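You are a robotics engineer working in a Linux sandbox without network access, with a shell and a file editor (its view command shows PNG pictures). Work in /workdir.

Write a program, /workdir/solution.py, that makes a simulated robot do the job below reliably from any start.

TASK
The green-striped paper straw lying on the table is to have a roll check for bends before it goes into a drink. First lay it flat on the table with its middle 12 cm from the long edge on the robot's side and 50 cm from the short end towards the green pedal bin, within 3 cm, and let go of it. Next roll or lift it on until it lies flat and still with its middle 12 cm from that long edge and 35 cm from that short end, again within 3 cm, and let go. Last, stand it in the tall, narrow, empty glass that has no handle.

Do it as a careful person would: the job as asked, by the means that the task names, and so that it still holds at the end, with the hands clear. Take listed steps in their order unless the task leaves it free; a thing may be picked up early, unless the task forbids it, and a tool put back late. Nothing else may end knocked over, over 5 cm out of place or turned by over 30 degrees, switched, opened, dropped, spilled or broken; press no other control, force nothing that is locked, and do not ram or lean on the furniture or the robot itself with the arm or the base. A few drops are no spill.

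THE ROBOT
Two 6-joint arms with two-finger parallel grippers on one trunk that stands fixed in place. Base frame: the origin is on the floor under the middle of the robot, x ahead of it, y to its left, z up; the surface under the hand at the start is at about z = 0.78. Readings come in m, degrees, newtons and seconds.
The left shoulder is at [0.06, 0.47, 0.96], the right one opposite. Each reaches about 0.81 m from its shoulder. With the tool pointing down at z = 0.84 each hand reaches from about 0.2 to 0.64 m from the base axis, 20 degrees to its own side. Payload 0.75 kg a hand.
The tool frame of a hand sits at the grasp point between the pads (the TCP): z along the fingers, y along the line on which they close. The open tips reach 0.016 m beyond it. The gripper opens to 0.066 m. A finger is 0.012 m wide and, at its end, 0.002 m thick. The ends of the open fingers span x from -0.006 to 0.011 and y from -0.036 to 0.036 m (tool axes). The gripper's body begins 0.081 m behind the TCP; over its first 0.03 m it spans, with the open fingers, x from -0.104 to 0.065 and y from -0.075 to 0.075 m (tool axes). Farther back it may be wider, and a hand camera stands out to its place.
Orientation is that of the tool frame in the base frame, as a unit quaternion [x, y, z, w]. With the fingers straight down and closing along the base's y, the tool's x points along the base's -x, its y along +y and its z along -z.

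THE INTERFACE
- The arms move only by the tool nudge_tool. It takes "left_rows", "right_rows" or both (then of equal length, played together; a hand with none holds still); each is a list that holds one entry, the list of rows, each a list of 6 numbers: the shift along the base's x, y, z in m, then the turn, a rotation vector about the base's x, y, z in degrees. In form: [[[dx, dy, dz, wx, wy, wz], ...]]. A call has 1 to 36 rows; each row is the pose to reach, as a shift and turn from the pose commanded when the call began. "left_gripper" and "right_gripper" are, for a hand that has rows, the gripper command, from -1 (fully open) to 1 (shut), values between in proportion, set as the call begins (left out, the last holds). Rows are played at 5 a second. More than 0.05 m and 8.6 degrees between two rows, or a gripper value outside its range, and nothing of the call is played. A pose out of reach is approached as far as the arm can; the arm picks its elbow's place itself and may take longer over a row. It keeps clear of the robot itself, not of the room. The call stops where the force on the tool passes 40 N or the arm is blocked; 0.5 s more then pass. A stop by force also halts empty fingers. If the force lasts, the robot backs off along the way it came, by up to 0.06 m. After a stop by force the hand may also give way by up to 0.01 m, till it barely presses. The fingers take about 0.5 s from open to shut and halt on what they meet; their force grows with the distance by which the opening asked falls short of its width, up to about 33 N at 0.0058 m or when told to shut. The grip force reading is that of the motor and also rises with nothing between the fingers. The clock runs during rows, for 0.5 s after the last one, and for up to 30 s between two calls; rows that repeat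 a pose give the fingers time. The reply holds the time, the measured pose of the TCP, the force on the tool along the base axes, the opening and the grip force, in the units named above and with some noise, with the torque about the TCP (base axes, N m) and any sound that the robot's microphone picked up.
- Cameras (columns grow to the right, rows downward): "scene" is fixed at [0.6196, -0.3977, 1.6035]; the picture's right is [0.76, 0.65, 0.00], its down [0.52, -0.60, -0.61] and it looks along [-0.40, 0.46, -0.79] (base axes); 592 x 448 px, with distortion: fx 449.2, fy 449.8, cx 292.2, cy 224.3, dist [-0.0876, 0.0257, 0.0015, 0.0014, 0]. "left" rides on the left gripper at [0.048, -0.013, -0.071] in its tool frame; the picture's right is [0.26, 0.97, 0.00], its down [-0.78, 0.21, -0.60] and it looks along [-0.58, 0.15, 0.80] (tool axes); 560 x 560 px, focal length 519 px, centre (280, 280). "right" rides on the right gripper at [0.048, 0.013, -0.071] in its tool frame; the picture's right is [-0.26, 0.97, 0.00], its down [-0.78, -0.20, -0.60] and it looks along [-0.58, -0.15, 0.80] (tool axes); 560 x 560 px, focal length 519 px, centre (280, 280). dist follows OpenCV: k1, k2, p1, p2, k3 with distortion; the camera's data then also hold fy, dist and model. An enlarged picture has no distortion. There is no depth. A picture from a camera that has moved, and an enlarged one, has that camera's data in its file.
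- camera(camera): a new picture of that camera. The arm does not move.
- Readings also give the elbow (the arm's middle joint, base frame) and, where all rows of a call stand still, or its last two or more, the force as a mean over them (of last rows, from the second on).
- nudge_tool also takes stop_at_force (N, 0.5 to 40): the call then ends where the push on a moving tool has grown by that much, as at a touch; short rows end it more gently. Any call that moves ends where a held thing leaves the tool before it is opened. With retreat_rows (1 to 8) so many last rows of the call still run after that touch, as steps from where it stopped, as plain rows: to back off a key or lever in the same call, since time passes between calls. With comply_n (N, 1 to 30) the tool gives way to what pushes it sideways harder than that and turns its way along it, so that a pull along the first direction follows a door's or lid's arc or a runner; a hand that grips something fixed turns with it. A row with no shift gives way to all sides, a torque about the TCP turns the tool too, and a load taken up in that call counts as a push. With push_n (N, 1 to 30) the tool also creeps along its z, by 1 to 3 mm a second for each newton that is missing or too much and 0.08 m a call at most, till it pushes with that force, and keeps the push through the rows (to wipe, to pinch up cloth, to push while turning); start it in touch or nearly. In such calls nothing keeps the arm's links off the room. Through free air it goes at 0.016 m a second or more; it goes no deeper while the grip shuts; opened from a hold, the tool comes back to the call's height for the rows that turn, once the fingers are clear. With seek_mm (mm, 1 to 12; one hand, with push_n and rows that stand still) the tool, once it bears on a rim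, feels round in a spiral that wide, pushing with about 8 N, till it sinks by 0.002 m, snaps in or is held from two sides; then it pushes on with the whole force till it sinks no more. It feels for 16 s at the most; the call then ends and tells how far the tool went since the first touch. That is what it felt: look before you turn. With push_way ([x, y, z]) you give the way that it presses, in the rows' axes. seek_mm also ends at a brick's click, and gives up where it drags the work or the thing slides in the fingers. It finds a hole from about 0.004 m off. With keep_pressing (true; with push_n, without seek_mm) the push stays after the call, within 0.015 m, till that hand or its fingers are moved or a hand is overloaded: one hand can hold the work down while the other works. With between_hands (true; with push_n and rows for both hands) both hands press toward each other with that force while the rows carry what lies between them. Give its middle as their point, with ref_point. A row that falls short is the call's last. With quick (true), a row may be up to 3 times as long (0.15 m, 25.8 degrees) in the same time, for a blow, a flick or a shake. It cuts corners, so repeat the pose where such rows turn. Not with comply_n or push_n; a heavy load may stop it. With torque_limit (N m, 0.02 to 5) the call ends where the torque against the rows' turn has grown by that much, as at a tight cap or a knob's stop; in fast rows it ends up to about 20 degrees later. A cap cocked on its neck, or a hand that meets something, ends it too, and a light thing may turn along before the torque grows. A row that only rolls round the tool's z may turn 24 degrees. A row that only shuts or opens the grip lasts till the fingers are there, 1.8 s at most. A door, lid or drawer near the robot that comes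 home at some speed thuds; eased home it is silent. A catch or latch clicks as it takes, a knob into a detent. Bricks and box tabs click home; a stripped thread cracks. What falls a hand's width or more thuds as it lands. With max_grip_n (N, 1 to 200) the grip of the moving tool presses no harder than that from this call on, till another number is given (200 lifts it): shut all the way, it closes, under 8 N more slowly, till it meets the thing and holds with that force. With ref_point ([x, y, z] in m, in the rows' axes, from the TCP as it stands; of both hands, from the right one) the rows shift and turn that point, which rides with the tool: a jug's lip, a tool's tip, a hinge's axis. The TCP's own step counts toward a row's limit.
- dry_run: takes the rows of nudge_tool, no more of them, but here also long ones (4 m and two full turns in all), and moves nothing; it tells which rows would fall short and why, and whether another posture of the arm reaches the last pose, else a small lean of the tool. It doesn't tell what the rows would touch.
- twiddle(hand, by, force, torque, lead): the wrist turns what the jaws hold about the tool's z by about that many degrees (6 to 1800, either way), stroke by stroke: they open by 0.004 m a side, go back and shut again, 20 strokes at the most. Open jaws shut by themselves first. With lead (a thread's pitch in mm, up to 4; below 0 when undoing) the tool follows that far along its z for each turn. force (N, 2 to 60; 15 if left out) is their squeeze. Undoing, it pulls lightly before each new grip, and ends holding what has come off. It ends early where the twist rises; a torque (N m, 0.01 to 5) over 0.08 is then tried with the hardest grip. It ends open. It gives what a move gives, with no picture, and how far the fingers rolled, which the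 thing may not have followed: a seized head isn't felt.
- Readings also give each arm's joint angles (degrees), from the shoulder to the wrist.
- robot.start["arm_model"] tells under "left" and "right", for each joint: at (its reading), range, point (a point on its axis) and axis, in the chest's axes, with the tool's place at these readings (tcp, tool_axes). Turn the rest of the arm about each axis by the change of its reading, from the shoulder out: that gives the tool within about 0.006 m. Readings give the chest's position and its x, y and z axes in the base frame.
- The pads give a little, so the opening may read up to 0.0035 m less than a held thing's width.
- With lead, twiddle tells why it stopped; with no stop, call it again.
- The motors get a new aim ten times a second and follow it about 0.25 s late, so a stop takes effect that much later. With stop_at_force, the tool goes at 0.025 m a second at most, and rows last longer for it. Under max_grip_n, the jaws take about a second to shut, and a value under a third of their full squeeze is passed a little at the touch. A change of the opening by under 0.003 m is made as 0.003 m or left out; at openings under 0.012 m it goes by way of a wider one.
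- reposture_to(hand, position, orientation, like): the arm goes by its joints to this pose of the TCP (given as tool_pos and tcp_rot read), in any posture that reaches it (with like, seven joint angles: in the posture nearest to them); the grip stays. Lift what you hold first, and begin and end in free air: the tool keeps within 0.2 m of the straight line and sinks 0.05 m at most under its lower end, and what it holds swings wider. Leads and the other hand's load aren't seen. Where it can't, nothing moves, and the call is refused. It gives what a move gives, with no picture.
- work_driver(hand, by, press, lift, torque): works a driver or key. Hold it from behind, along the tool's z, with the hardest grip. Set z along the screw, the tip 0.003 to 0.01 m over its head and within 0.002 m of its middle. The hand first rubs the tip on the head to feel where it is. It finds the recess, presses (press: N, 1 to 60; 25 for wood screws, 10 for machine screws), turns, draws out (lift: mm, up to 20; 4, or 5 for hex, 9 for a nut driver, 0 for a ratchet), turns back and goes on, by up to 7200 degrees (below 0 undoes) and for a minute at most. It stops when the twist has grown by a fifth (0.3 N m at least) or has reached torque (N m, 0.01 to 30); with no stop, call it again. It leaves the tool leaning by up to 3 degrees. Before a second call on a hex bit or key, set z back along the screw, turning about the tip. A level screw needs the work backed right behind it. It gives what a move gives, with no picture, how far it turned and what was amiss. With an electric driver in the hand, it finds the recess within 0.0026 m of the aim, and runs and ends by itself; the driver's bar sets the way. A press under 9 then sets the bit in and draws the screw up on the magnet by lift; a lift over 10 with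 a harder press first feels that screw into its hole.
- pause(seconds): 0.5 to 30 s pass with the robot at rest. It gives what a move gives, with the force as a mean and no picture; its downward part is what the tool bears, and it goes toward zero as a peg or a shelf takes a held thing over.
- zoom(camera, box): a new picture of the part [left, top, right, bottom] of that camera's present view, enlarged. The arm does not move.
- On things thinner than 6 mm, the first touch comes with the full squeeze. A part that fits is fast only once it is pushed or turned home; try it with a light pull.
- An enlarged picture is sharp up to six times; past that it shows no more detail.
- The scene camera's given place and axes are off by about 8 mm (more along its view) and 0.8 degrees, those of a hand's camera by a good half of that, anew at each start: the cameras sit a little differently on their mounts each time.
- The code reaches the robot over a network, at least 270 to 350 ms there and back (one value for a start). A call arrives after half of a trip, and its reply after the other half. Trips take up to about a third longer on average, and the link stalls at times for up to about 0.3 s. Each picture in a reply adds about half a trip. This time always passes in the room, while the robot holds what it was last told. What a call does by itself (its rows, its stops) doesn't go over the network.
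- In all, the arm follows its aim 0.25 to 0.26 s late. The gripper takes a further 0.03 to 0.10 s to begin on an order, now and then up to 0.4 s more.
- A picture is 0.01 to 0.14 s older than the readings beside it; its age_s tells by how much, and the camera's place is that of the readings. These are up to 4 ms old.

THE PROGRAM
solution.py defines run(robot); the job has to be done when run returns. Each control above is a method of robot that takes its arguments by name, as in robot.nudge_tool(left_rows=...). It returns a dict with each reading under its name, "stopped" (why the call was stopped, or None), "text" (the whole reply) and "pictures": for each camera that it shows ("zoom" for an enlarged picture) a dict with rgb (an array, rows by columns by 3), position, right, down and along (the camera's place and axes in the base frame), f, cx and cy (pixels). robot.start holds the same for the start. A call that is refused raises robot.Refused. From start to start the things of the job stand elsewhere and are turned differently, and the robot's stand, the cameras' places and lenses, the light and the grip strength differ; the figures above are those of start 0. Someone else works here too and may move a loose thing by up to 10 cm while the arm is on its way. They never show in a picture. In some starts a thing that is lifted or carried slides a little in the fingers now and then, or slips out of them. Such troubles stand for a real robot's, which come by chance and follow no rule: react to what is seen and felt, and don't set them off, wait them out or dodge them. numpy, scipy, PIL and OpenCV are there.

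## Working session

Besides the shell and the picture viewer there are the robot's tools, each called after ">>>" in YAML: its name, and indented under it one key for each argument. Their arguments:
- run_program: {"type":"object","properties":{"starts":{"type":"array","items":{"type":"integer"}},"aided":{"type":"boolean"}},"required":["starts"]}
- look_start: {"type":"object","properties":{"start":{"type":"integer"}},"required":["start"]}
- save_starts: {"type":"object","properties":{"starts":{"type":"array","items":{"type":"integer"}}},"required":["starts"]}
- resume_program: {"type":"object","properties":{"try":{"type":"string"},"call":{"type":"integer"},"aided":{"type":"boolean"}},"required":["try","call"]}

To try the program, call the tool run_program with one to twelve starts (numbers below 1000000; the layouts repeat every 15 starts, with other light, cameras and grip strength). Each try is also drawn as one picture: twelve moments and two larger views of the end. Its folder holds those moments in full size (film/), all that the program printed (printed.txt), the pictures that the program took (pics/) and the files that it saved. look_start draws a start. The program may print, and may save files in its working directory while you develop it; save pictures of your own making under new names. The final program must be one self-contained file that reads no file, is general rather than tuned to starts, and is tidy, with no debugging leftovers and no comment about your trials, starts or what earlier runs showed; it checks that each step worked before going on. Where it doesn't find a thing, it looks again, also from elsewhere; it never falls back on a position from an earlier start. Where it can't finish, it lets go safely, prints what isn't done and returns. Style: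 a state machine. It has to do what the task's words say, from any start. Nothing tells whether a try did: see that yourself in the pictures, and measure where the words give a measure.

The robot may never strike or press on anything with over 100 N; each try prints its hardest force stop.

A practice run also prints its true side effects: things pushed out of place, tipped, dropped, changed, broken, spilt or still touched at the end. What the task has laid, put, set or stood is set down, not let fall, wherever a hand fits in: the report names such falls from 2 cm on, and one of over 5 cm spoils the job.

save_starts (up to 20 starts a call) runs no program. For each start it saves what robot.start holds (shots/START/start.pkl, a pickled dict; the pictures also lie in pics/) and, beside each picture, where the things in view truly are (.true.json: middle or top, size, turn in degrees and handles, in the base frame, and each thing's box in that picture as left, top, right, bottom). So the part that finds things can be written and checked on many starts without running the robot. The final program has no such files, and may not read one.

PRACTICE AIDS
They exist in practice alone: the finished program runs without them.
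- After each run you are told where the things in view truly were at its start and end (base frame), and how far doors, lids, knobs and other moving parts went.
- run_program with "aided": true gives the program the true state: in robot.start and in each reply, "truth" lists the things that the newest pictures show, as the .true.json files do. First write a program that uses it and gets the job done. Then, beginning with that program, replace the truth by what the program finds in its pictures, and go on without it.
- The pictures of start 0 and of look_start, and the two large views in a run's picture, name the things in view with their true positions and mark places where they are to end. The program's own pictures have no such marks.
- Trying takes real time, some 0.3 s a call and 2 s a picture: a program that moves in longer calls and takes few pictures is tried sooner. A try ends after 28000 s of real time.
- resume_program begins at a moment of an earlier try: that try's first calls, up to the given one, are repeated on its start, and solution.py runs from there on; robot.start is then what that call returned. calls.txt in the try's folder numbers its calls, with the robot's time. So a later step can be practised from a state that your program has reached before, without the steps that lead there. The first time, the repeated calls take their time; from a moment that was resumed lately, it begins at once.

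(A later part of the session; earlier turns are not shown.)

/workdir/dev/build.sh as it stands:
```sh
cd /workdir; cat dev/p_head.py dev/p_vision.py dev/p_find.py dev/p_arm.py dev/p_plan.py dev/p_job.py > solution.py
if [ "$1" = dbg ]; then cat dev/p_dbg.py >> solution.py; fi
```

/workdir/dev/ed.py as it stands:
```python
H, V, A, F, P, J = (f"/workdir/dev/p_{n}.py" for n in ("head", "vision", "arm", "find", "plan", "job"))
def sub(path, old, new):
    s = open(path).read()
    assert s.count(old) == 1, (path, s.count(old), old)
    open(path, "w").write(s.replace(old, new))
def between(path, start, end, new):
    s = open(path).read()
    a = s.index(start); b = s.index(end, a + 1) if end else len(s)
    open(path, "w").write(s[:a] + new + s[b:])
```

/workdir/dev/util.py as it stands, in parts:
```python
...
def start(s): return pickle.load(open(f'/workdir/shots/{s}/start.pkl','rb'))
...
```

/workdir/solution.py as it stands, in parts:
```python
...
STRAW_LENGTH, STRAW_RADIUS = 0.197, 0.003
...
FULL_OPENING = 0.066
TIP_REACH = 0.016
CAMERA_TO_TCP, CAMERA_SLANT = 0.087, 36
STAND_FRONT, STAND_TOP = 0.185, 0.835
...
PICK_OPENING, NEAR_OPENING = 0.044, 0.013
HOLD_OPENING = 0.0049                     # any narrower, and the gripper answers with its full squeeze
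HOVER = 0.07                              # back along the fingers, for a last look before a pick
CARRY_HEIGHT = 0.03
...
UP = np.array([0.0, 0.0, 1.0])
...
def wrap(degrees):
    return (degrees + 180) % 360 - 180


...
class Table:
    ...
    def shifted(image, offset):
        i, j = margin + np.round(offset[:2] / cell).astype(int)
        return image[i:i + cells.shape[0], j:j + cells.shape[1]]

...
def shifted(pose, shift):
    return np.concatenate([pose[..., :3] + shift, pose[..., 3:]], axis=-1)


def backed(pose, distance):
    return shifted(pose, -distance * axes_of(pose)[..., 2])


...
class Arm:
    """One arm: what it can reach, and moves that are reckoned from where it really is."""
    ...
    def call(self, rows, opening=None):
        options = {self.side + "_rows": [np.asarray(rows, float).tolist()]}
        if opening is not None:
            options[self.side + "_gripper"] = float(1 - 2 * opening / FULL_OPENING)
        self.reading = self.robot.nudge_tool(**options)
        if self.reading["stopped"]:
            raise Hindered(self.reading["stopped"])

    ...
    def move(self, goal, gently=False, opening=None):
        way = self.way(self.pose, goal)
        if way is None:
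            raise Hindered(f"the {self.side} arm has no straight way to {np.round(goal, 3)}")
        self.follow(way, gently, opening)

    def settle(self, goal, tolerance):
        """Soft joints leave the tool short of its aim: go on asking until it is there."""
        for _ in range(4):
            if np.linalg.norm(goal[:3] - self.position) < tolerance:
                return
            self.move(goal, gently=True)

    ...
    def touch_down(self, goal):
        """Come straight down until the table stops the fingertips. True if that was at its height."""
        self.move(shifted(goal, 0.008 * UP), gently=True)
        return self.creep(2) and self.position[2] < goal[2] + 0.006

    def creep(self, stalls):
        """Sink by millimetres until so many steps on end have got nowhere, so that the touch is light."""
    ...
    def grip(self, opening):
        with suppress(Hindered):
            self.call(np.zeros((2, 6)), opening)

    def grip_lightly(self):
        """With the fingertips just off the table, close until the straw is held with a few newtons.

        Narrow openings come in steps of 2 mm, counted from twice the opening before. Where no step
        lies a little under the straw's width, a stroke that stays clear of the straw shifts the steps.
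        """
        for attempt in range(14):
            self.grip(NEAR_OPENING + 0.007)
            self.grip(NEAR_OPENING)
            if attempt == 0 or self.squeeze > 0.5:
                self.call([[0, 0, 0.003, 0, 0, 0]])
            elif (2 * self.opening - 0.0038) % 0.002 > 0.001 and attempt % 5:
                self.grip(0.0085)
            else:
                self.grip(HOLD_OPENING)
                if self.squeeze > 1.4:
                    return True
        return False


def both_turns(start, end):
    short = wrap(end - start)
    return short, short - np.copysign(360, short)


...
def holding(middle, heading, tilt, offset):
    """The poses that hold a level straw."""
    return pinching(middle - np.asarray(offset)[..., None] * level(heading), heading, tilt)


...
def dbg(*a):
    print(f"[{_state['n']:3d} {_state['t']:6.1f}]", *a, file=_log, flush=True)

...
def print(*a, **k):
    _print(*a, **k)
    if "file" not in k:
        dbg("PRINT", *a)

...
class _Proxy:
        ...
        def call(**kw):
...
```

```bash
cd /workdir && ls shots | tr '\n' ' '; ls dev; cat dev/x_grip3.py; cat > dev/x_air.py <<'EOF'


def _exp(robot):
    arm = Arm(robot, "left")
    sign = [1]
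    t = [0]
    def show(r):
        dt, t[0] = r["t"] - t[0], r["t"]
        return f"{r['left_gripper_width'] * 1000:.1f}@{r['left_grip_force']}({dt:.1f})"
    def ask(w, rows=None):
        rows = rows or [[0.0] * 6] * 2
        return show(robot.nudge_tool(left_rows=[rows], **({} if w is None else dict(left_gripper=1 - 2 * w / 66))))
    def tiny(w, d=0.002):
        sign[0] *= -1
        return ask(w, [[d * sign[0], 0, 0, 0, 0, 0]])
    def pause():
        return show(robot.pause(seconds=0.5))
    def cam():
        return show(robot.camera(camera="left"))
    for d in (0.0002, 0.002):
        for k in range(3):
            dbg("RESULT", d, ask(20), ask(13), "close", tiny(4.9, d), pause(), tiny(None, d), ask(None))
        for k in range(3):
            dbg("RESULT", d, ask(20), ask(8), "small", tiny(6, d), pause(), pause(), tiny(None, d), ask(None))
        for k in range(2):
            dbg("RESULT", d, ask(66), "long", tiny(4.9, d), pause(), pause(), tiny(None, d), ask(None))
    for k in range(3):
        dbg("RESULT", ask(20), ask(8), "small still", ask(6), pause(), ask(5), ask(4), ask(3), ask(2), ask(4), ask(6))
    for k in range(2):
        dbg("RESULT", ask(20), ask(13), "one row", ask(4.9, [[0.0] * 6]), pause())
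    r = robot.nudge_tool(left_rows=[[[0.0] * 6] * 2], left_gripper=0.5)
    dbg("RESULT", r["text"])
_run = _exp
EOF
sh dev/build.sh dbg; cat dev/x_air.py >> solution.py
```

```text
0 1 10 11 12 13 14 15 16 17 18 19 2 20 21 22 23 24 25 26 27 28 29 3 30 31 32 33 34 4 5 6 7 8 9 build.sh
camerr.py
ed.py
geo.py
grips.py
grips2.py
p_arm.py
p_dbg.py
p_dbg_force.py
p_find.py
p_head.py
p_job.py
p_plan.py
p_vision.py
summ.py
t1.py
t2.py
t3.py
t4.py
t5.py
t6.py
t7.py
util.py
x_grip.py
x_grip2.py
x_grip3.py
x_grip4.py
x_grip5.py
def run(robot):
    out = open("dbg.txt", "w")
    t = [0]
    def ask(w, n=1, **k):
        r = robot.nudge_tool(left_rows=[[[0.0] * 6] * n], left_gripper=1 - 2 * w / 66, **k)
        dt, t[0] = r["t"] - t[0], r["t"]
        return f"{r['left_gripper_width']*1000:.1f}" + (f"@{r['left_grip_force']}" if r['left_grip_force'] > 0.4 else "") + f"({dt:.1f})"
    def series(name, pre, end, count=10, **k):
        print(name, f"{pre}->{end}:", *[ask(pre, **k).split("(")[0] + ">" + ask(end, **k) for _ in range(count)], file=out, flush=True)
    for phase in ("fresh", "shut"):
        series(phase, 30, 5.3)
        series(phase, 17, 5.3)
        series(phase, 16, 5.3)
        series(phase, 13, 5.3)
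        series(phase, 10, 5.3)
        series(phase, 9, 5.3)
        series(phase, 30, 13.1)
        series(phase, 66, 13.1)
        ask(0); ask(30)
```

>>> run_program:
  starts: [1]
  aided: true

```text
start 1: the program ran to its end; ended at 190 s after 141 calls; force stops 0; side effects: none; picture: runs/020_start1/film.png
truly, at the start (base frame, m): paper straw middle [0.432, 0.273, 0.783], turned -90.0 degrees; table front strip top [0.375, 0.35, 0.78], turned -90.0 degrees; tall glass middle [0.36, -0.192, 0.855], turned 126.0 degrees; artificial flower bunch middle [0.644, 0.157, 0.877], turned -90.0 degrees
truly, at the end (base frame, m): paper straw middle [0.432, 0.273, 0.783], turned -90.0 degrees; table front strip top [0.375, 0.35, 0.78], turned -90.0 degrees; tall glass middle [0.36, -0.192, 0.855], turned 126.0 degrees; artificial flower bunch middle [0.644, 0.157, 0.877], turned -90.0 degrees
```

```bash
cd /workdir && d=$(ls -d runs/* | tail -1); echo $d; grep -A12 RESULT $d/dbg.txt | grep -v "  l n=\|   pause\|^--" | cut -c14-260
```

```text
runs/020_start1
RESULT 0.0002 19.7@0.0(1.5) 12.8@0.1(1.3) close 5.5@0.2(1.3) 5.5@0.0(1.4) 5.5@0.0(1.1) 5.5@0.1(1.3)
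RESULT 0.0002 19.4@0.1(1.2) 12.5@0.0(1.3) close 5.2@0.0(1.2) 5.2@0.0(1.4) 5.2@0.1(1.1) 5.2@0.2(1.2)
RESULT 0.0002 20.0@0.0(1.4) 13.0@0.0(1.3) close 4.1@0.1(1.3) 4.1@0.1(1.3) 4.1@0.0(1.1) 4.1@0.0(1.3)
RESULT 0.0002 20.0@0.2(1.5) 8.1@0.2(1.3) small 5.5@0.0(1.6) 5.5@0.1(1.4) 5.5@0.0(1.3) 5.5@0.1(1.0) 5.5@0.0(1.4)
RESULT 0.0002 20.6@0.0(1.4) 9.0@0.1(1.3) small 5.8@0.0(1.6) 5.8@0.1(1.3) 5.8@0.1(1.4) 5.8@0.0(1.1) 5.8@0.1(1.3)
RESULT 0.0002 20.0@0.2(1.5) 7.8@0.1(1.4) small 7.8@0.1(1.1) 7.8@0.2(1.3) 7.8@0.1(1.4) 7.8@0.1(1.1) 7.8@0.1(1.3)
RESULT 0.0002 66.1@0.2(1.6) long 5.5@0.2(1.5) 5.5@0.0(1.4) 5.5@0.1(1.3) 5.5@0.0(1.1) 5.5@0.0(1.3)
RESULT 0.0002 65.8@0.0(1.7) long 5.5@0.1(1.4) 5.5@0.1(1.4) 5.5@0.0(1.3) 5.5@0.1(1.1) 5.5@0.0(1.3)
RESULT 0.002 19.7@0.2(1.4) 12.5@0.0(1.5) close 5.2@0.0(1.1) 5.2@0.1(1.4) 5.2@0.0(1.1) 5.2@0.0(1.3)
RESULT 0.002 20.3@0.0(1.4) 13.3@0.1(1.5) close 4.3@0.1(1.5) 4.3@0.0(1.4) 4.3@0.0(1.1) 4.3@0.0(1.2)
RESULT 0.002 20.3@0.0(1.6) 13.3@0.0(1.4) close 4.6@0.0(1.7) 4.6@0.1(1.3) 4.6@0.0(1.0) 4.6@0.0(1.4)
RESULT 0.002 19.7@0.0(1.5) 7.2@0.0(1.8) small 7.2@0.0(1.1) 7.2@0.0(1.4) 7.2@0.0(1.3) 7.2@0.0(1.1) 7.2@0.0(1.3)
RESULT 0.002 20.3@0.1(1.5) 8.4@0.1(1.2) small 5.8@0.2(1.6) 5.8@0.0(1.3) 5.8@0.1(1.4) 5.8@0.1(1.1) 5.8@0.1(1.2)
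RESULT 0.002 19.7@0.1(1.5) 7.5@0.0(1.3) small 7.5@0.2(1.0) 7.5@0.0(1.4) 7.5@0.0(1.4) 7.5@0.1(1.1) 7.5@0.1(1.3)
RESULT 0.002 65.8@0.0(1.7) long 5.8@0.0(1.5) 5.8@0.1(1.4) 5.8@0.0(1.3) 5.8@0.1(1.1) 5.8@0.1(1.3)
RESULT 0.002 65.8@0.1(1.6) long 5.2@0.1(1.6) 5.2@0.1(1.4) 5.2@0.1(1.4) 5.2@0.2(1.1) 5.2@0.1(1.2)
RESULT 20.0@0.1(1.6) 8.4@0.0(1.3) small still 6.1@0.0(1.3) 6.1@0.0(1.3) 6.1@0.0(1.3) 3.8@0.1(1.3) 3.8@0.0(1.2) 1.4@0.0(1.8) 4.9@0.1(1.3) 4.9@0.0(1.3)
RESULT 20.0@0.1(1.5) 8.1@0.0(1.4) small still 6.1@0.1(1.7) 6.1@0.2(1.4) 6.1@0.1(1.2) 4.1@0.1(1.2) 4.1@0.1(1.3) 2.0@0.1(2.1) 3.8@0.1(1.3) 5.8@0.1(1.3)
RESULT 20.0@0.0(1.4) 7.8@0.1(1.3) small still 7.8@0.0(1.3) 7.8@0.1(1.4) 5.5@0.0(1.3) 5.5@0.1(1.2) 3.2@0.0(1.8) 3.2@0.0(1.3) 3.2@0.1(1.2) 6.4@0.0(1.4)
RESULT 20.6@0.0(1.4) 13.6@0.2(1.3) one row 4.9@0.1(1.3) 4.9@0.1(1.4)
RESULT 20.0@0.1(1.4) 13.0@0.0(1.3) one row 3.8@0.1(1.1) 3.8@0.0(1.4)
RESULT t: 189.8
: [0.2702, 0.1074, 1.0797]
 [0.001, 1.0, 0.005, -0.002]
force: [-1.4, 3.3, -2.5]
ce: [-1.85, 3.11, -3.06]
[-0.27, -0.02, 0.0]
width: 0.0168
ce: 0.1
gles: [59.9, 12.6, 0.0, 69.8, 0.0, 98.2, 59.8]
0.1219, 0.3628, 1.24]
s: [0.2757, -0.0894, 1.0529]
: [0.0, 1.0, -0.006, -0.004]
_force: [0.7, -0.4, -0.6]
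```

```bash
cd /workdir && python3 - <<'EOF'
import sys; sys.path.insert(0,'dev')
from ed import *
between(A, "    def grip_lightly(self):", "def both_turns", '''    def grip_lightly(self):
        """Close in short stages, so that the straw lines up with the pads before it takes any force.

        Fingers that meet something well short of the opening asked follow up with their full squeeze,
        so each stage asks for little less than the gap that the last one has cleared. Narrow openings
        come in fixed steps, counted from twice the opening that the stroke begins at.
        """
        gap = 0.01
        for _ in range(16):
            self.grip(NEAR_OPENING)
            self.grip(gap - (gap - 2 * self.opening) % GRIP_STEP + GRIP_STEP / 3)
            gap = max(self.opening, 2 * STRAW_RADIUS)
            if self.opening > 2 * STRAW_RADIUS and self.squeeze > 0.5:
                self.call([[0, 0, 0.003, 0, 0, 0]])    # the tips drag on the table
            elif self.squeeze > HOLD_FORCE:
                return True
            elif self.opening < 1.5 * STRAW_RADIUS:
                break
        return False


''')
sub(H, "HOLD_OPENING = 0.0049                     # any narrower, and the gripper answers with its full squeeze\n", "HOLD_FORCE = 1.6                          # enough to carry the straw, far too little to flatten it\n")
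sub(H, "TIP_REACH = 0.016\n", "GRIP_STEP = 0.002\nTIP_REACH = 0.016\n")
EOF
cat > dev/x_grip6.py <<'EOF'


def _exp(robot):
    arm = Arm(robot, "left")
    rng = np.random.default_rng(int(abs(robot.start["pictures"]["scene"]["position"][0]) * 1e4))
    def straw():
        r = robot.camera(camera="scene")
        return [t for t in r["truth"] if t["name"] == "paper straw"][0]
    st = straw()
    for cycle in range(CYCLES):
        tilt, offset, skew = rng.choice([-20., 0., 10., 20., 30.]), rng.choice([0, 0.03, -0.06, 0.072]), rng.uniform(-6, 6)
        heading = -90 + wrap(2 * (st["yaw"] + 90)) / 2
        pick = holding(np.array(st["centre"]), heading, tilt, offset)
        pick[3] += skew * (1 if abs(heading + skew + 90) < 15 else -1)
        dbg("== pick")
        arm.move(backed(pick, HOVER), opening=0.044)
        arm.move(backed(pick, 0.025), gently=True); arm.settle(backed(pick, 0.02), 0.005)
        arm.touch_down(pick)
        arm.grip(NEAR_OPENING); arm.creep(1)
        ok = arm.grip_lightly()
        w, f = arm.opening, arm.squeeze
        low = arm.pose
        arm.move(shifted(arm.pose, 0.03 * UP), gently=True)
        arm.settle(shifted(low, 0.03 * UP), 0.012)
        w2, f2 = arm.opening, arm.squeeze
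        dbg("== lay")
        arm.touch_down(pick)
        arm.grip(0.044)
        arm.move(backed(arm.pose, HOVER), gently=True)
        st2 = straw()
        dbg("RESULT", f"t{tilt:.0f} turn{wrap(2 * (st2['yaw'] - st['yaw'])) / 2:.0f} {w * 1000:.1f}@{f}>{w2 * 1000:.1f}@{f2}" + ("" if ok else " FAIL"))
        st = st2
        if w < 0.0047:
            break
CYCLES = 8
_run = _exp
EOF
sh dev/build.sh dbg; cat dev/x_grip6.py >> solution.py
cat > dev/res.py <<'EOF'
import sys,glob
for d in sorted(glob.glob(f'/workdir/runs/{int(sys.argv[1]):03d}_*'),key=lambda d:int(d.split('start')[1])):
    print(d.split('_')[-1], ' | '.join(l.split('RESULT')[1].strip() for l in open(d+'/dbg.txt') if 'RESULT' in l))
EOF
```

```text
(no output)
```

>>> run_program:
  starts: [1,3,5,7,8,16,18,20]
  aided: true

```text
start 1: the program ran to its end; ended at 621 s after 512 calls; force stops 0; side effects: none; picture: runs/021_start1/film.png
truly, at the start (base frame, m): paper straw middle [0.432, 0.273, 0.783], turned -90.0 degrees; table front strip top [0.375, 0.35, 0.78], turned -90.0 degrees; tall glass middle [0.36, -0.192, 0.855], turned 126.0 degrees; artificial flower bunch middle [0.644, 0.157, 0.877], turned -90.0 degrees
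truly, at the end (base frame, m): paper straw middle [0.438, 0.244, 0.783], turned -34.0 degrees; table front strip top [0.375, 0.35, 0.78], turned -90.0 degrees; artificial flower bunch middle [0.644, 0.157, 0.877], turned -90.0 degrees; woven flower basket middle [0.657, 0.165, 0.826], turned -90.0 degrees; clear plastic tub middle [0.65, 0.35, 0.812], turned -88.0 degrees; coconut jelly middle [0.649, 0.35, 0.79]; tall glass middle [0.36, -0.192, 0.855], turned 126.0 degrees; spoon middle [0.62, -0.096, 0.789], turned -4.0 degrees; ice cube middle [0.772, -0.05, 0.796], turned 143.0 degrees; ice cube middle [0.811, -0.039, 0.796], turned 71.0 degrees; ice cube middle [0.772, -0.091, 0.796], turned -145.0 degrees; ice cube middle [0.8, -0.071, 0.796], turned -73.0 degrees; glass ice bowl middle [0.8, -0.071, 0.798], turned -90.0 degrees; serving spoon middle [0.65, -0.161, 0.791], turned 3.0 degrees

start 3: the program ran to its end; ended at 133 s after 106 calls; force stops 0; side effects: none; picture: runs/021_start3/film.png
truly, at the start (base frame, m): paper straw middle [0.451, 0.21, 0.783], turned -90.0 degrees; table front strip top [0.375, 0.35, 0.78], turned -90.0 degrees; tall glass middle [0.453, -0.167, 0.855], turned -106.0 degrees; artificial flower bunch middle [0.644, 0.158, 0.877], turned -90.0 degrees; woven flower basket middle [0.657, 0.165, 0.826], turned -90.0 degrees; clear plastic tub middle [0.65, 0.35, 0.812], turned -88.0 degrees; coconut jelly middle [0.649, 0.35, 0.79]; teaspoon middle [0.619, -0.24, 0.787], turned 5.0 degrees; spoon middle [0.649, -0.07, 0.789], turned -4.0 degrees; dial middle [0.619, -0.34, 0.828], turned to 0.0 degrees (shut 0.0, open 355.0); kitchen timer middle [0.619, -0.34, 0.797], turned -90.0 degrees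; serving spoon middle [0.679, -0.135, 0.791], turned 3.0 degrees; bar spoon middle [0.689, -0.195, 0.784], turned -2.0 degrees
truly, at the end (base frame, m): paper straw middle [0.438, 0.204, 0.783], turned -80.0 degrees; table front strip top [0.375, 0.35, 0.78], turned -90.0 degrees; clear plastic tub middle [0.65, 0.35, 0.812], turned -88.0 degrees; coconut jelly middle [0.649, 0.35, 0.79]; tall glass middle [0.453, -0.167, 0.855], turned -106.0 degrees; woven flower basket middle [0.657, 0.165, 0.826], turned -90.0 degrees; artificial flower bunch middle [0.644, 0.158, 0.877], turned -90.0 degrees; teaspoon middle [0.619, -0.24, 0.787], turned 5.0 degrees; spoon middle [0.649, -0.07, 0.789], turned -4.0 degrees; dial middle [0.619, -0.34, 0.828], turned to 0.0 degrees (shut 0.0, open 355.0); kitchen timer middle [0.619, -0.34, 0.797], turned -90.0 degrees; serving spoon middle [0.679, -0.135, 0.791], turned 3.0 degrees; bar spoon middle [0.689, -0.195, 0.784], turned -2.0 degrees
truly, parts that move: dial turns from 0 (shut) to 355 (open) degrees: 0 at the start, 0 to 0 on the way, 0 at the end

start 5: the program ran to its end; ended at 681 s after 579 calls; force stops 0; side effects: none; picture: runs/021_start5/film.png
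truly, at the start (base frame, m): paper straw middle [0.438, 0.217, 0.783], turned -90.0 degrees; table front strip top [0.425, 0.35, 0.78], turned -90.0 degrees; tall glass top [0.496, -0.122, 0.794], turned -129.0 degrees; tall glass middle [0.496, -0.122, 0.855], turned -129.0 degrees; artificial flower bunch middle [0.694, 0.157, 0.877], turned -90.0 degrees; woven flower basket middle [0.707, 0.165, 0.826], turned -90.0 degrees; clear plastic tub middle [0.7, 0.35, 0.812], turned -88.0 degrees; coconut jelly middle [0.699, 0.35, 0.79]
truly, at the end (base frame, m): paper straw middle [0.421, 0.193, 0.783], turned -84.0 degrees; table front strip top [0.425, 0.35, 0.78], turned -90.0 degrees; tall glass top [0.496, -0.122, 0.794], turned -129.0 degrees; woven flower basket middle [0.707, 0.165, 0.826], turned -90.0 degrees; artificial flower bunch middle [0.694, 0.157, 0.877], turned -90.0 degrees; clear plastic tub middle [0.7, 0.35, 0.812], turned -88.0 degrees; coconut jelly middle [0.699, 0.35, 0.79]; tall glass middle [0.496, -0.122, 0.855], turned -129.0 degrees; spoon middle [0.67, -0.109, 0.789], turned -4.0 degrees

start 7: the program ran to its end; ended at 660 s after 527 calls; force stops 0; side effects: none; picture: runs/021_start7/film.png
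truly, at the start (base frame, m): paper straw middle [0.414, 0.243, 0.783], turned -90.0 degrees; table front strip top [0.375, 0.35, 0.78], turned -90.0 degrees; tall glass middle [0.406, -0.189, 0.855], turned 159.0 degrees; artificial flower bunch middle [0.644, 0.157, 0.877], turned -90.0 degrees; woven flower basket middle [0.657, 0.165, 0.826], turned -90.0 degrees; clear plastic tub middle [0.65, 0.35, 0.812], turned -88.0 degrees; coconut jelly middle [0.649, 0.35, 0.79]
truly, at the end (base frame, m): paper straw middle [0.422, 0.231, 0.783], turned -87.0 degrees; table front strip top [0.375, 0.35, 0.78], turned -90.0 degrees; woven flower basket middle [0.657, 0.165, 0.826], turned -90.0 degrees; artificial flower bunch middle [0.644, 0.157, 0.877], turned -90.0 degrees; clear plastic tub middle [0.65, 0.35, 0.812], turned -88.0 degrees; coconut jelly middle [0.649, 0.35, 0.79]; tall glass middle [0.406, -0.189, 0.855], turned 159.0 degrees; spoon middle [0.62, -0.022, 0.789], turned -4.0 degrees; ice cube middle [0.772, 0.024, 0.796], turned 143.0 degrees; serving spoon middle [0.65, -0.087, 0.791], turned 3.0 degrees; ice cube middle [0.772, -0.017, 0.796], turned -145.0 degrees; ice cube middle [0.811, 0.035, 0.796], turned 71.0 degrees; ice cube middle [0.8, 0.003, 0.796], turned -73.0 degrees; glass ice bowl middle [0.8, 0.003, 0.798], turned -90.0 degrees; teaspoon middle [0.59, -0.192, 0.787], turned 5.0 degrees; bar spoon middle [0.66, -0.147, 0.784], turned -2.0 degrees

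start 8: the program ran to its end; ended at 609 s after 505 calls; force stops 0; side effects: none; picture: runs/021_start8/film.png
truly, at the start (base frame, m): paper straw middle [0.405, 0.245, 0.783], turned -90.0 degrees; table front strip top [0.325, 0.3, 0.78], turned -90.0 degrees; tall glass middle [0.308, -0.174, 0.855], turned 73.0 degrees; teaspoon middle [0.54, -0.258, 0.787], turned 5.0 degrees; dial middle [0.54, -0.358, 0.828], turned to 0.0 degrees (shut 0.0, open 355.0); spoon middle [0.57, -0.088, 0.789], turned -4.0 degrees; kitchen timer middle [0.54, -0.358, 0.797], turned -90.0 degrees; artificial flower bunch middle [0.594, 0.108, 0.877], turned -90.0 degrees; bar spoon middle [0.61, -0.213, 0.784], turned -2.0 degrees; serving spoon middle [0.6, -0.153, 0.791], turned 3.0 degrees; woven flower basket middle [0.607, 0.115, 0.826], turned -90.0 degrees
truly, at the end (base frame, m): paper straw middle [0.403, 0.217, 0.783], turned -76.0 degrees; table front strip top [0.325, 0.3, 0.78], turned -90.0 degrees; tall glass middle [0.308, -0.174, 0.855], turned 73.0 degrees; artificial flower bunch middle [0.594, 0.108, 0.877], turned -90.0 degrees; woven flower basket middle [0.607, 0.115, 0.826], turned -90.0 degrees; clear plastic tub middle [0.6, 0.3, 0.812], turned -88.0 degrees; coconut jelly middle [0.599, 0.3, 0.79]; spoon middle [0.57, -0.088, 0.789], turned -4.0 degrees; teaspoon middle [0.54, -0.258, 0.787], turned 5.0 degrees; dial middle [0.54, -0.358, 0.828], turned to 0.0 degrees (shut 0.0, open 355.0); kitchen timer middle [0.54, -0.358, 0.797], turned -90.0 degrees; ice cube middle [0.722, -0.042, 0.796], turned 143.0 degrees; bar spoon middle [0.61, -0.213, 0.784], turned -2.0 degrees; serving spoon middle [0.6, -0.153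, 0.791], turned 3.0 degrees; ice cube middle [0.722, -0.083, 0.796], turned -145.0 degrees; ice cube middle [0.761, -0.03, 0.796], turned 71.0 degrees
truly, parts that move: dial turns from 0 (shut) to 355 (open) degrees: 0 at the start, 0 to 0 on the way, 0 at the end

start 16: the program ran to its end; ended at 573 s after 513 calls; force stops 0; side effects: none; picture: runs/021_start16/film.png
truly, at the start (base frame, m): paper straw middle [0.432, 0.273, 0.783], turned -90.0 degrees; table front strip top [0.375, 0.35, 0.78], turned -90.0 degrees; tall glass middle [0.36, -0.192, 0.855], turned 126.0 degrees; artificial flower bunch middle [0.644, 0.158, 0.877], turned -90.0 degrees; teaspoon middle [0.59, -0.266, 0.787], turned 5.0 degrees; woven flower basket middle [0.657, 0.165, 0.826], turned -90.0 degrees; dial middle [0.59, -0.366, 0.828], turned to 0.0 degrees (shut 0.0, open 355.0); spoon middle [0.62, -0.096, 0.789], turned -4.0 degrees; kitchen timer middle [0.59, -0.366, 0.797], turned -90.0 degrees; bar spoon middle [0.66, -0.221, 0.784], turned -2.0 degrees; serving spoon middle [0.65, -0.161, 0.791], turned 3.0 degrees; clear plastic tub middle [0.65, 0.35, 0.812], turned -88.0 degrees; coconut jelly middle [0.649, 0.35, 0.79]
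truly, at the end (base frame, m): paper straw middle [0.454, 0.243, 0.783], turned -52.0 degrees; tall glass middle [0.36, -0.192, 0.855], turned 126.0 degrees; clear plastic tub middle [0.65, 0.35, 0.812], turned -88.0 degrees; coconut jelly middle [0.649, 0.35, 0.79]; woven flower basket middle [0.657, 0.165, 0.826], turned -90.0 degrees; artificial flower bunch middle [0.644, 0.158, 0.877], turned -90.0 degrees; teaspoon middle [0.59, -0.266, 0.787], turned 5.0 degrees; dial middle [0.59, -0.366, 0.828], turned to 0.0 degrees (shut 0.0, open 355.0); spoon middle [0.62, -0.096, 0.789], turned -4.0 degrees; kitchen timer middle [0.59, -0.366, 0.797], turned -90.0 degrees; bar spoon middle [0.66, -0.221, 0.784], turned -2.0 degrees; serving spoon middle [0.65, -0.161, 0.791], turned 3.0 degrees
truly, parts that move: dial turns from 0 (shut) to 355 (open) degrees: 0 at the start, 0 to 0 on the way, 0 at the end

start 18: the program ran to its end; ended at 447 s after 347 calls; force stops 0; side effects: none; picture: runs/021_start18/film.png
truly, at the start (base frame, m): paper straw middle [0.451, 0.21, 0.783], turned -90.0 degrees; table front strip top [0.375, 0.35, 0.78], turned -90.0 degrees; tall glass middle [0.453, -0.167, 0.855], turned -106.0 degrees; teaspoon middle [0.619, -0.24, 0.787], turned 5.0 degrees; dial middle [0.619, -0.34, 0.828], turned to 0.0 degrees (shut 0.0, open 355.0); spoon middle [0.649, -0.07, 0.789], turned -4.0 degrees; kitchen timer middle [0.619, -0.34, 0.797], turned -90.0 degrees; artificial flower bunch middle [0.644, 0.158, 0.877], turned -90.0 degrees; bar spoon middle [0.689, -0.195, 0.784], turned -2.0 degrees; serving spoon middle [0.679, -0.135, 0.791], turned 3.0 degrees
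truly, at the end (base frame, m): paper straw middle [0.514, 0.184, 0.783], turned -98.0 degrees; table front strip top [0.375, 0.35, 0.78], turned -90.0 degrees; clear plastic tub middle [0.657, 0.352, 0.812], turned -85.0 degrees; coconut jelly middle [0.657, 0.352, 0.79]; artificial flower bunch middle [0.65, 0.155, 0.877], turned -90.0 degrees; woven flower basket middle [0.663, 0.163, 0.826], turned -90.0 degrees; tall glass middle [0.453, -0.167, 0.855], turned -106.0 degrees; teaspoon middle [0.619, -0.24, 0.787], turned 5.0 degrees; spoon middle [0.649, -0.07, 0.789], turned -4.0 degrees; dial middle [0.619, -0.34, 0.828], turned to 0.0 degrees (shut 0.0, open 355.0); kitchen timer middle [0.619, -0.34, 0.797], turned -90.0 degrees; ice cube middle [0.801, -0.024, 0.796], turned 143.0 degrees; ice cube middle [0.84, -0.012, 0.796], turned 71.0 degrees; bar spoon middle [0.689, -0.195, 0.784], turned -2.0 degrees; serving spoon middle [0.679, -0.135, 0.791], turned 3.0 degrees; ice cube middle [0.801, -0.065, 0.796], turned -145.0 degrees
truly, parts that move: dial turns from 0 (shut) to 355 (open) degrees: 0 at the start, 0 to 0 on the way, 0 at the end

start 20: the program crashed; ended at 362 s after 295 calls; force stops 0; side effects: straws straw3 is still touched; picture: runs/021_start20/film.png
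truly, at the start (base frame, m): paper straw middle [0.438, 0.217, 0.783], turned -90.0 degrees; table front strip top [0.425, 0.35, 0.78], turned -90.0 degrees; tall glass middle [0.496, -0.122, 0.855], turned -129.0 degrees; artificial flower bunch middle [0.694, 0.157, 0.877], turned -90.0 degrees; teaspoon middle [0.64, -0.279, 0.787], turned 5.0 degrees; woven flower basket middle [0.707, 0.165, 0.826], turned -90.0 degrees; dial middle [0.64, -0.379, 0.828], turned to 0.0 degrees (shut 0.0, open 355.0); spoon middle [0.67, -0.109, 0.789], turned -4.0 degrees; kitchen timer middle [0.64, -0.379, 0.797], turned -90.0 degrees; clear plastic tub middle [0.7, 0.35, 0.812], turned -88.0 degrees; bar spoon middle [0.71, -0.234, 0.784], turned -2.0 degrees; coconut jelly middle [0.699, 0.35, 0.79]; serving spoon middle [0.7, -0.174, 0.791], turned 3.0 degrees
truly, at the end (base frame, m): paper straw middle [0.399, 0.227, 0.799], turned -97.0 degrees; table front strip top [0.425, 0.35, 0.78], turned -90.0 degrees; tall glass middle [0.496, -0.122, 0.855], turned -129.0 degrees; woven flower basket middle [0.707, 0.165, 0.826], turned -90.0 degrees; artificial flower bunch middle [0.694, 0.157, 0.877], turned -90.0 degrees; clear plastic tub middle [0.7, 0.35, 0.812], turned -88.0 degrees; coconut jelly middle [0.699, 0.35, 0.79]; teaspoon middle [0.64, -0.279, 0.787], turned 5.0 degrees; dial middle [0.64, -0.379, 0.828], turned to 0.0 degrees (shut 0.0, open 355.0); spoon middle [0.67, -0.109, 0.789], turned -4.0 degrees; kitchen timer middle [0.64, -0.379, 0.797], turned -90.0 degrees; bar spoon middle [0.71, -0.234, 0.784], turned -2.0 degrees; serving spoon middle [0.7, -0.174, 0.791], turned 3.0 degrees
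truly, parts that move: dial turns from 0 (shut) to 355 (open) degrees: 0 at the start, 0 to 0 on the way, 0 at the end
Traceback (most recent call last):
  File "solution.py", line 1375, in run
    _run(_Proxy(robot))
    ~~~~^^^^^^^^^^^^^^^
  File "solution.py", line 1401, in _exp
    arm.move(shifted(arm.pose, 0.03 * UP), gently=True)
    ~~~~~~~~^^^^^^^^^^^^^^^^^^^^^^^^^^^^^^^^^^^^^^^^^^^
  File "solution.py", line 646, in move
    self.follow(way, gently, opening)
    ~~~~~~~~~~~^^^^^^^^^^^^^^^^^^^^^^
  File "solution.py", line 640, in follow
    self.call(np.hstack([shifts, turns.as_rotvec(degrees=True)]), opening)
    ~~~~~~~~~^^^^^^^^^^^^^^^^^^^^^^^^^^^^^^^^^^^^^^^^^^^^^^^^^^^^^^^^^^^^^
  File "solution.py", line 624, in call
    raise Hindered(self.reading["stopped"])
<run_path>.Hindered: stopped in row 2 (left hand): the held thing left the tool; the commanded pose is now the measured one
```

```bash
cd /workdir && python3 dev/res.py 21
```

```text
start1 t-20 turn10 12.5@0.1>10.4@0.1 FAIL | t20 turn11 5.5@0.5>5.5@0.1 FAIL | t0 turn10 5.5@1.7>5.5@1.3 | t0 turn1 5.2@2.2>5.2@1.9 | t10 turn6 5.2@3.4>5.2@2.3 | t20 turn12 5.2@2.3>5.2@2.1 | t0 turn2 5.2@2.7>5.2@3.1 | t10 turn4 5.2@3.6>5.2@2.8
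start3 t-20 turn2 5.4@2.1>5.4@1.7 | t10 turn8 4.5@0.1>4.5@0.1 FAIL
start5 t20 turn3 5.6@1.7>5.6@1.0 | t10 turn4 5.2@2.5>5.2@1.7 | t10 turn0 5.2@2.2>5.2@1.8 | t30 turn-2 5.2@3.5>5.2@3.2 | t-20 turn-1 11.1@0.2>11.1@0.1 FAIL | t30 turn0 10.0@0.0>10.0@0.0 FAIL | t10 turn3 5.2@3.3>5.2@3.6 | t0 turn-1 11.1@0.1>11.1@0.1 FAIL
start7 t-20 turn0 13.9@0.2>13.9@0.2 FAIL | t10 turn6 5.4@1.9>5.4@1.7 | t-20 turn0 13.9@0.0>13.9@0.2 FAIL | t10 turn-2 5.3@1.8>5.3@1.6 | t20 turn-5 5.3@2.0>5.3@1.9 | t10 turn-2 13.8@0.1>13.8@0.1 FAIL | t20 turn4 5.3@2.2>5.3@2.2 | t-20 turn2 5.3@2.1>5.3@1.9
start8 t0 turn1 13.3@0.0>13.3@0.1 FAIL | t-20 turn-1 5.3@2.0>5.3@1.9 | t20 turn3 5.3@1.8>5.3@1.1 | t30 turn-2 5.2@3.3>5.2@2.7 | t30 turn4 5.3@1.7>5.3@1.7 | t0 turn-3 5.3@1.8>5.3@1.3 | t10 turn16 11.1@0.1>11.1@0.1 FAIL | t10 turn-4 5.3@1.7>5.3@2.2
start16 t10 turn3 11.7@0.1>11.7@0.0 FAIL | t-20 turn8 5.4@2.0>5.4@1.9 | t-20 turn3 5.1@2.3>5.1@2.5 | t20 turn4 5.4@2.4>5.4@2.1 | t20 turn2 5.4@2.0>5.4@1.8 | t0 turn4 5.4@2.1>5.4@2.3 | t-20 turn8 5.4@2.1>5.4@2.1 | t10 turn6 5.1@2.9>5.1@2.6
start18 t-20 turn0 10.9@0.0>10.9@0.0 FAIL | t20 turn-5 5.3@2.2>5.3@2.2 | t10 turn5 5.3@1.9>5.3@2.5 | t-20 turn4 5.3@2.1>5.3@2.0 | t30 turn-7 5.4@2.1>5.4@1.0 | t10 turn-5 5.3@2.2>5.3@2.3 | t20 turn-5 5.3@2.2>5.3@1.8 | t10 turn5 5.3@2.2>5.3@1.8
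start20 t0 turn-3 11.0@0.2>11.4@0.1 FAIL | t20 turn1 5.3@2.8>5.3@2.3 | t-20 turn0 14.1@0.1>14.1@0.0 FAIL | t20 turn-9 5.7@0.1>5.7@0.0 FAIL
```

```bash
cd /workdir && cat > dev/grips3.py <<'EOF'
import sys,glob,re
N=int(sys.argv[2]) if len(sys.argv)>2 else 4
only=[int(v) for v in sys.argv[3:]]
for d in sorted(glob.glob(f'/workdir/runs/{int(sys.argv[1]):03d}_*'),key=lambda d:int(d.split('start')[1])):
    if only and int(d.split('start')[1]) not in only: continue
    print(d.split('/')[-1]); line=None;pz=None;k=0;pt=0
    for l in list(open(d+'/dbg.txt'))+['== ']:
        if '== ' in l:
            if line and k<N: print('  ',line[:400]); k+=1
            line='' if '== pick' in l else None; gripped=0
        if line is None: continue
        m=re.search(r'\[ *(\d+) +([\d.]+)\] +([lr]) n=(\d+) d=\[(.*?)\] g=(\S+) -> \[(.*?)\] h=(\S+) t=(\S+) roll=(\S+) w=(\S+) gf=(\S+) F=\[(.*?)\](.*)',l)
        if not m: continue
        n,tt,side,rows,dd,g,pos,h,t,roll,w,gf,F,rest=m.groups()
        dd=[float(v) for v in dd.split()]; z=float(pos.split()[2]); dt=float(tt)-pt; pt=float(tt)
        if g!='None' and not any(dd):
            if not gripped: line+=f'#{n}{side} t{float(t):.0f} z{z*1000:.1f} '
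            gripped=1; a=(1-float(g))*33
            if a<12.9: line+=f'>{float(w)*1000:.1f}'+(f'@{gf}' if float(gf)>0.3 else '')+(f'({dt:.1f}s)' if dt>1.75 else '')
            else: line+=f' {float(w)*1000:.1f}'+(f'@{gf}' if float(gf)>0.5 else '')
            line+=('!' if rest.strip() else '')
        elif gripped: line+=f' {(z-pz)*1000:+.1f}'+(f'[{float(w)*1000:.1f}@{gf}]' if dd[2]>0.005 else '')+('!' if rest.strip() else '')
        pz=z
EOF
python3 dev/grips3.py 21 5 3 20 1; grep -B1 -A8 "^\[ *7[0-9] \|^\[ *8[0-9] " runs/021_start3/dbg.txt | grep TRUTH | head -8;  tail -12 runs/021_start20/dbg.txt | head -3 | cut -c1-200; grep TRUTH runs/021_start20/dbg.txt | tail -8
```

```text
021_start1
   #12l t-20 z798.5  14.5@4.7 +0.0 14.5@4.3>11.3@7.1 +0.0 12.5>12.5 12.5>12.5 12.5>12.5 12.5>12.5 12.5>12.5 12.5>12.5 12.5>12.5 12.5>12.5 12.5>12.5 12.5>12.5 12.5>12.5 12.5>12.5 12.5>12.5 12.5>12.5 12.5>12.5 +12.1[10.4@0.0] +15.6[10.4@0.1]
   #83l t20 z801.4  12.8 +0.0 12.8>10.1 13.3>8.4 13.6>7.0 12.8>5.8 12.8>5.8 12.8>5.8 12.8>5.8(1.8s) 12.8@0.7>5.8 12.8>5.5 12.5>5.2 13.0>6.1 13.3>4.6 13.6>4.9 13.0>5.8 12.8>5.8 12.8>5.5@0.5 +17.3[5.5@0.1] +12.3[5.5@0.1]
   #161l t0 z795.6  13.6@1.1 +0.0 13.6@0.6>9.9@1.5 +0.0 13.3@1.7>8.7@0.6 -0.1 12.8>7.5 12.5>6.7 12.5>5.5@1.0 12.8>5.8@0.8 12.5>5.5@1.7 +16.5[5.5@0.9] +13.7[5.5@1.3]
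   #223l t-0 z795.7  13.6@0.8 -0.1 13.6@1.3>9.6@2.0 -0.1 13.3@2.3>9.0@1.0 +0.1 12.5>9.3@0.4 13.3>8.7 12.5>7.2 13.3>6.7 12.5>5.5@1.4 13.3>5.2@2.2 +19.5[5.2@2.0] +10.4[5.2@1.9]
   #286l t10 z795.5  13.6@1.8 +0.0 13.6@1.3>9.6@2.4 -0.1 13.0@1.2>8.1@0.4 13.0>8.1@0.6 -0.1 13.0>8.1 12.8>7.5 12.2>6.4 13.0>6.1 12.5>5.5@0.8 12.2>5.2@3.4 +17.6[5.2@3.1] +12.2[5.2@2.3]
021_start3
   #7l t-20 z795.4  12.6 +0.0 12.6>9.3 13.5>8.7 12.6>7.5 13.5>6.9 12.9>6.0 12.9>6.0 12.9>5.7 12.9>5.7 12.6>5.4@0.7 13.5>5.4@2.1 +13.2[5.4@1.6] +17.1[5.4@1.7]
   #44l t10 z805.1  13.5 +0.0 13.5>8.7 12.6>7.5 13.5>6.9 12.9>5.7 12.6>5.4 13.2>4.8 12.6>5.4 13.5>4.8 12.6>5.4 13.5>5.1 12.9>6.0 12.9>5.7 12.9>5.7 12.6>5.4 13.2>4.5 +12.0[4.5@0.1] +17.0[4.5@0.1]
021_start20
   #15l t0 z795.2  12.9@1.0 +0.0 12.9@0.8>10.6(1.8s) 12.9>10.3@0.5 12.9>10.6@0.4(1.8s) 13.3>11.4 11.4>11.4 11.4>11.0 11.0>11.0 11.0>11.0 11.0>11.0 11.0>11.0 11.0>11.0 11.0>11.0 11.0>11.0 11.0>11.0 11.0>11.0 11.0>11.0 +4.2[11.4@0.0] +25.7[11.4@0.1]
   #72l t20 z796.4  13.3 +0.0 12.9>10.3@0.6 +0.0 12.9>10.3(1.9s) 12.5>9.5 12.9>8.0 12.2>6.8 12.5>5.3@0.9 12.2>5.3@2.8 +10.9[5.3@2.4] +19.0[5.3@2.3]
   #120l t-20 z796.9  12.9 -0.1 12.9@0.6>11.8@5.4 +0.0 13.7>13.7 14.1>14.1 14.1>14.1 14.1>14.1 14.1>14.1 14.1>14.1 14.1>14.1 14.1>14.1 14.1>14.1 14.1>14.1 14.1>14.1 14.1>14.1 14.1>14.1 14.1>14.1 14.1>14.1 +9.2[14.1@0.1] +19.9[14.1@0.0]
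   #199l t20 z796.2  12.5 +0.0 12.5>9.9@1.2 +0.0 12.5>9.5 12.9>8.4@0.6 +0.0 12.9>8.4 13.7>9.1 12.2>8.7 12.5>7.2 12.5>7.2 13.3>6.8@1.0 +0.0 12.2>6.8 12.9>5.3 12.5>5.3@0.4 13.7>6.8 12.9>6.1 12.9>6.1 12.9>5.7 +16.1[5.7@0.0] +15.2[5.7@0.0]
   #277l t-20 z796.7  13.3 +0.0 13.3@0.8>9.9@3.0 +0.0 12.5>9.1 12.9>8.0 12.5>7.2@0.4 12.9>6.1@0.7 +0.0 12.5>5.3 12.2>5.3@2.4 +16.0[5.3@1.9]!
    arm.move(shifted(arm.pose, 0.03 * UP), gently=True)
    ~~~~~~~~^^^^^^^^^^^^^^^^^^^^^^^^^^^^^^^^^^^^^^^^^^^
  File "solution.py", line 646, in move
[280  341.5]    TRUTH straw [0.407, 0.221, 0.783] -100.0 157 [0.779, 0.787]
[283  345.1]    TRUTH straw [0.407, 0.221, 0.783] -100.0 156 [0.779, 0.787]
[284  346.4]    TRUTH straw [0.407, 0.221, 0.783] -100.0 157 [0.779, 0.787]
[285  347.9]    TRUTH straw [0.406, 0.221, 0.783] -100.0 157 [0.779, 0.787]
[289  353.3]    TRUTH straw [0.406, 0.222, 0.783] -98.0 157 [0.779, 0.787]
[292  357.0]    TRUTH straw [0.405, 0.222, 0.783] -97.0 157 [0.779, 0.787]
[294  360.1]    TRUTH straw [0.405, 0.222, 0.783] -97.0 158 [0.779, 0.787]
[295  362.1]    TRUTH straw [0.399, 0.227, 0.799] -97.0 159 [0.793, 0.804]
```

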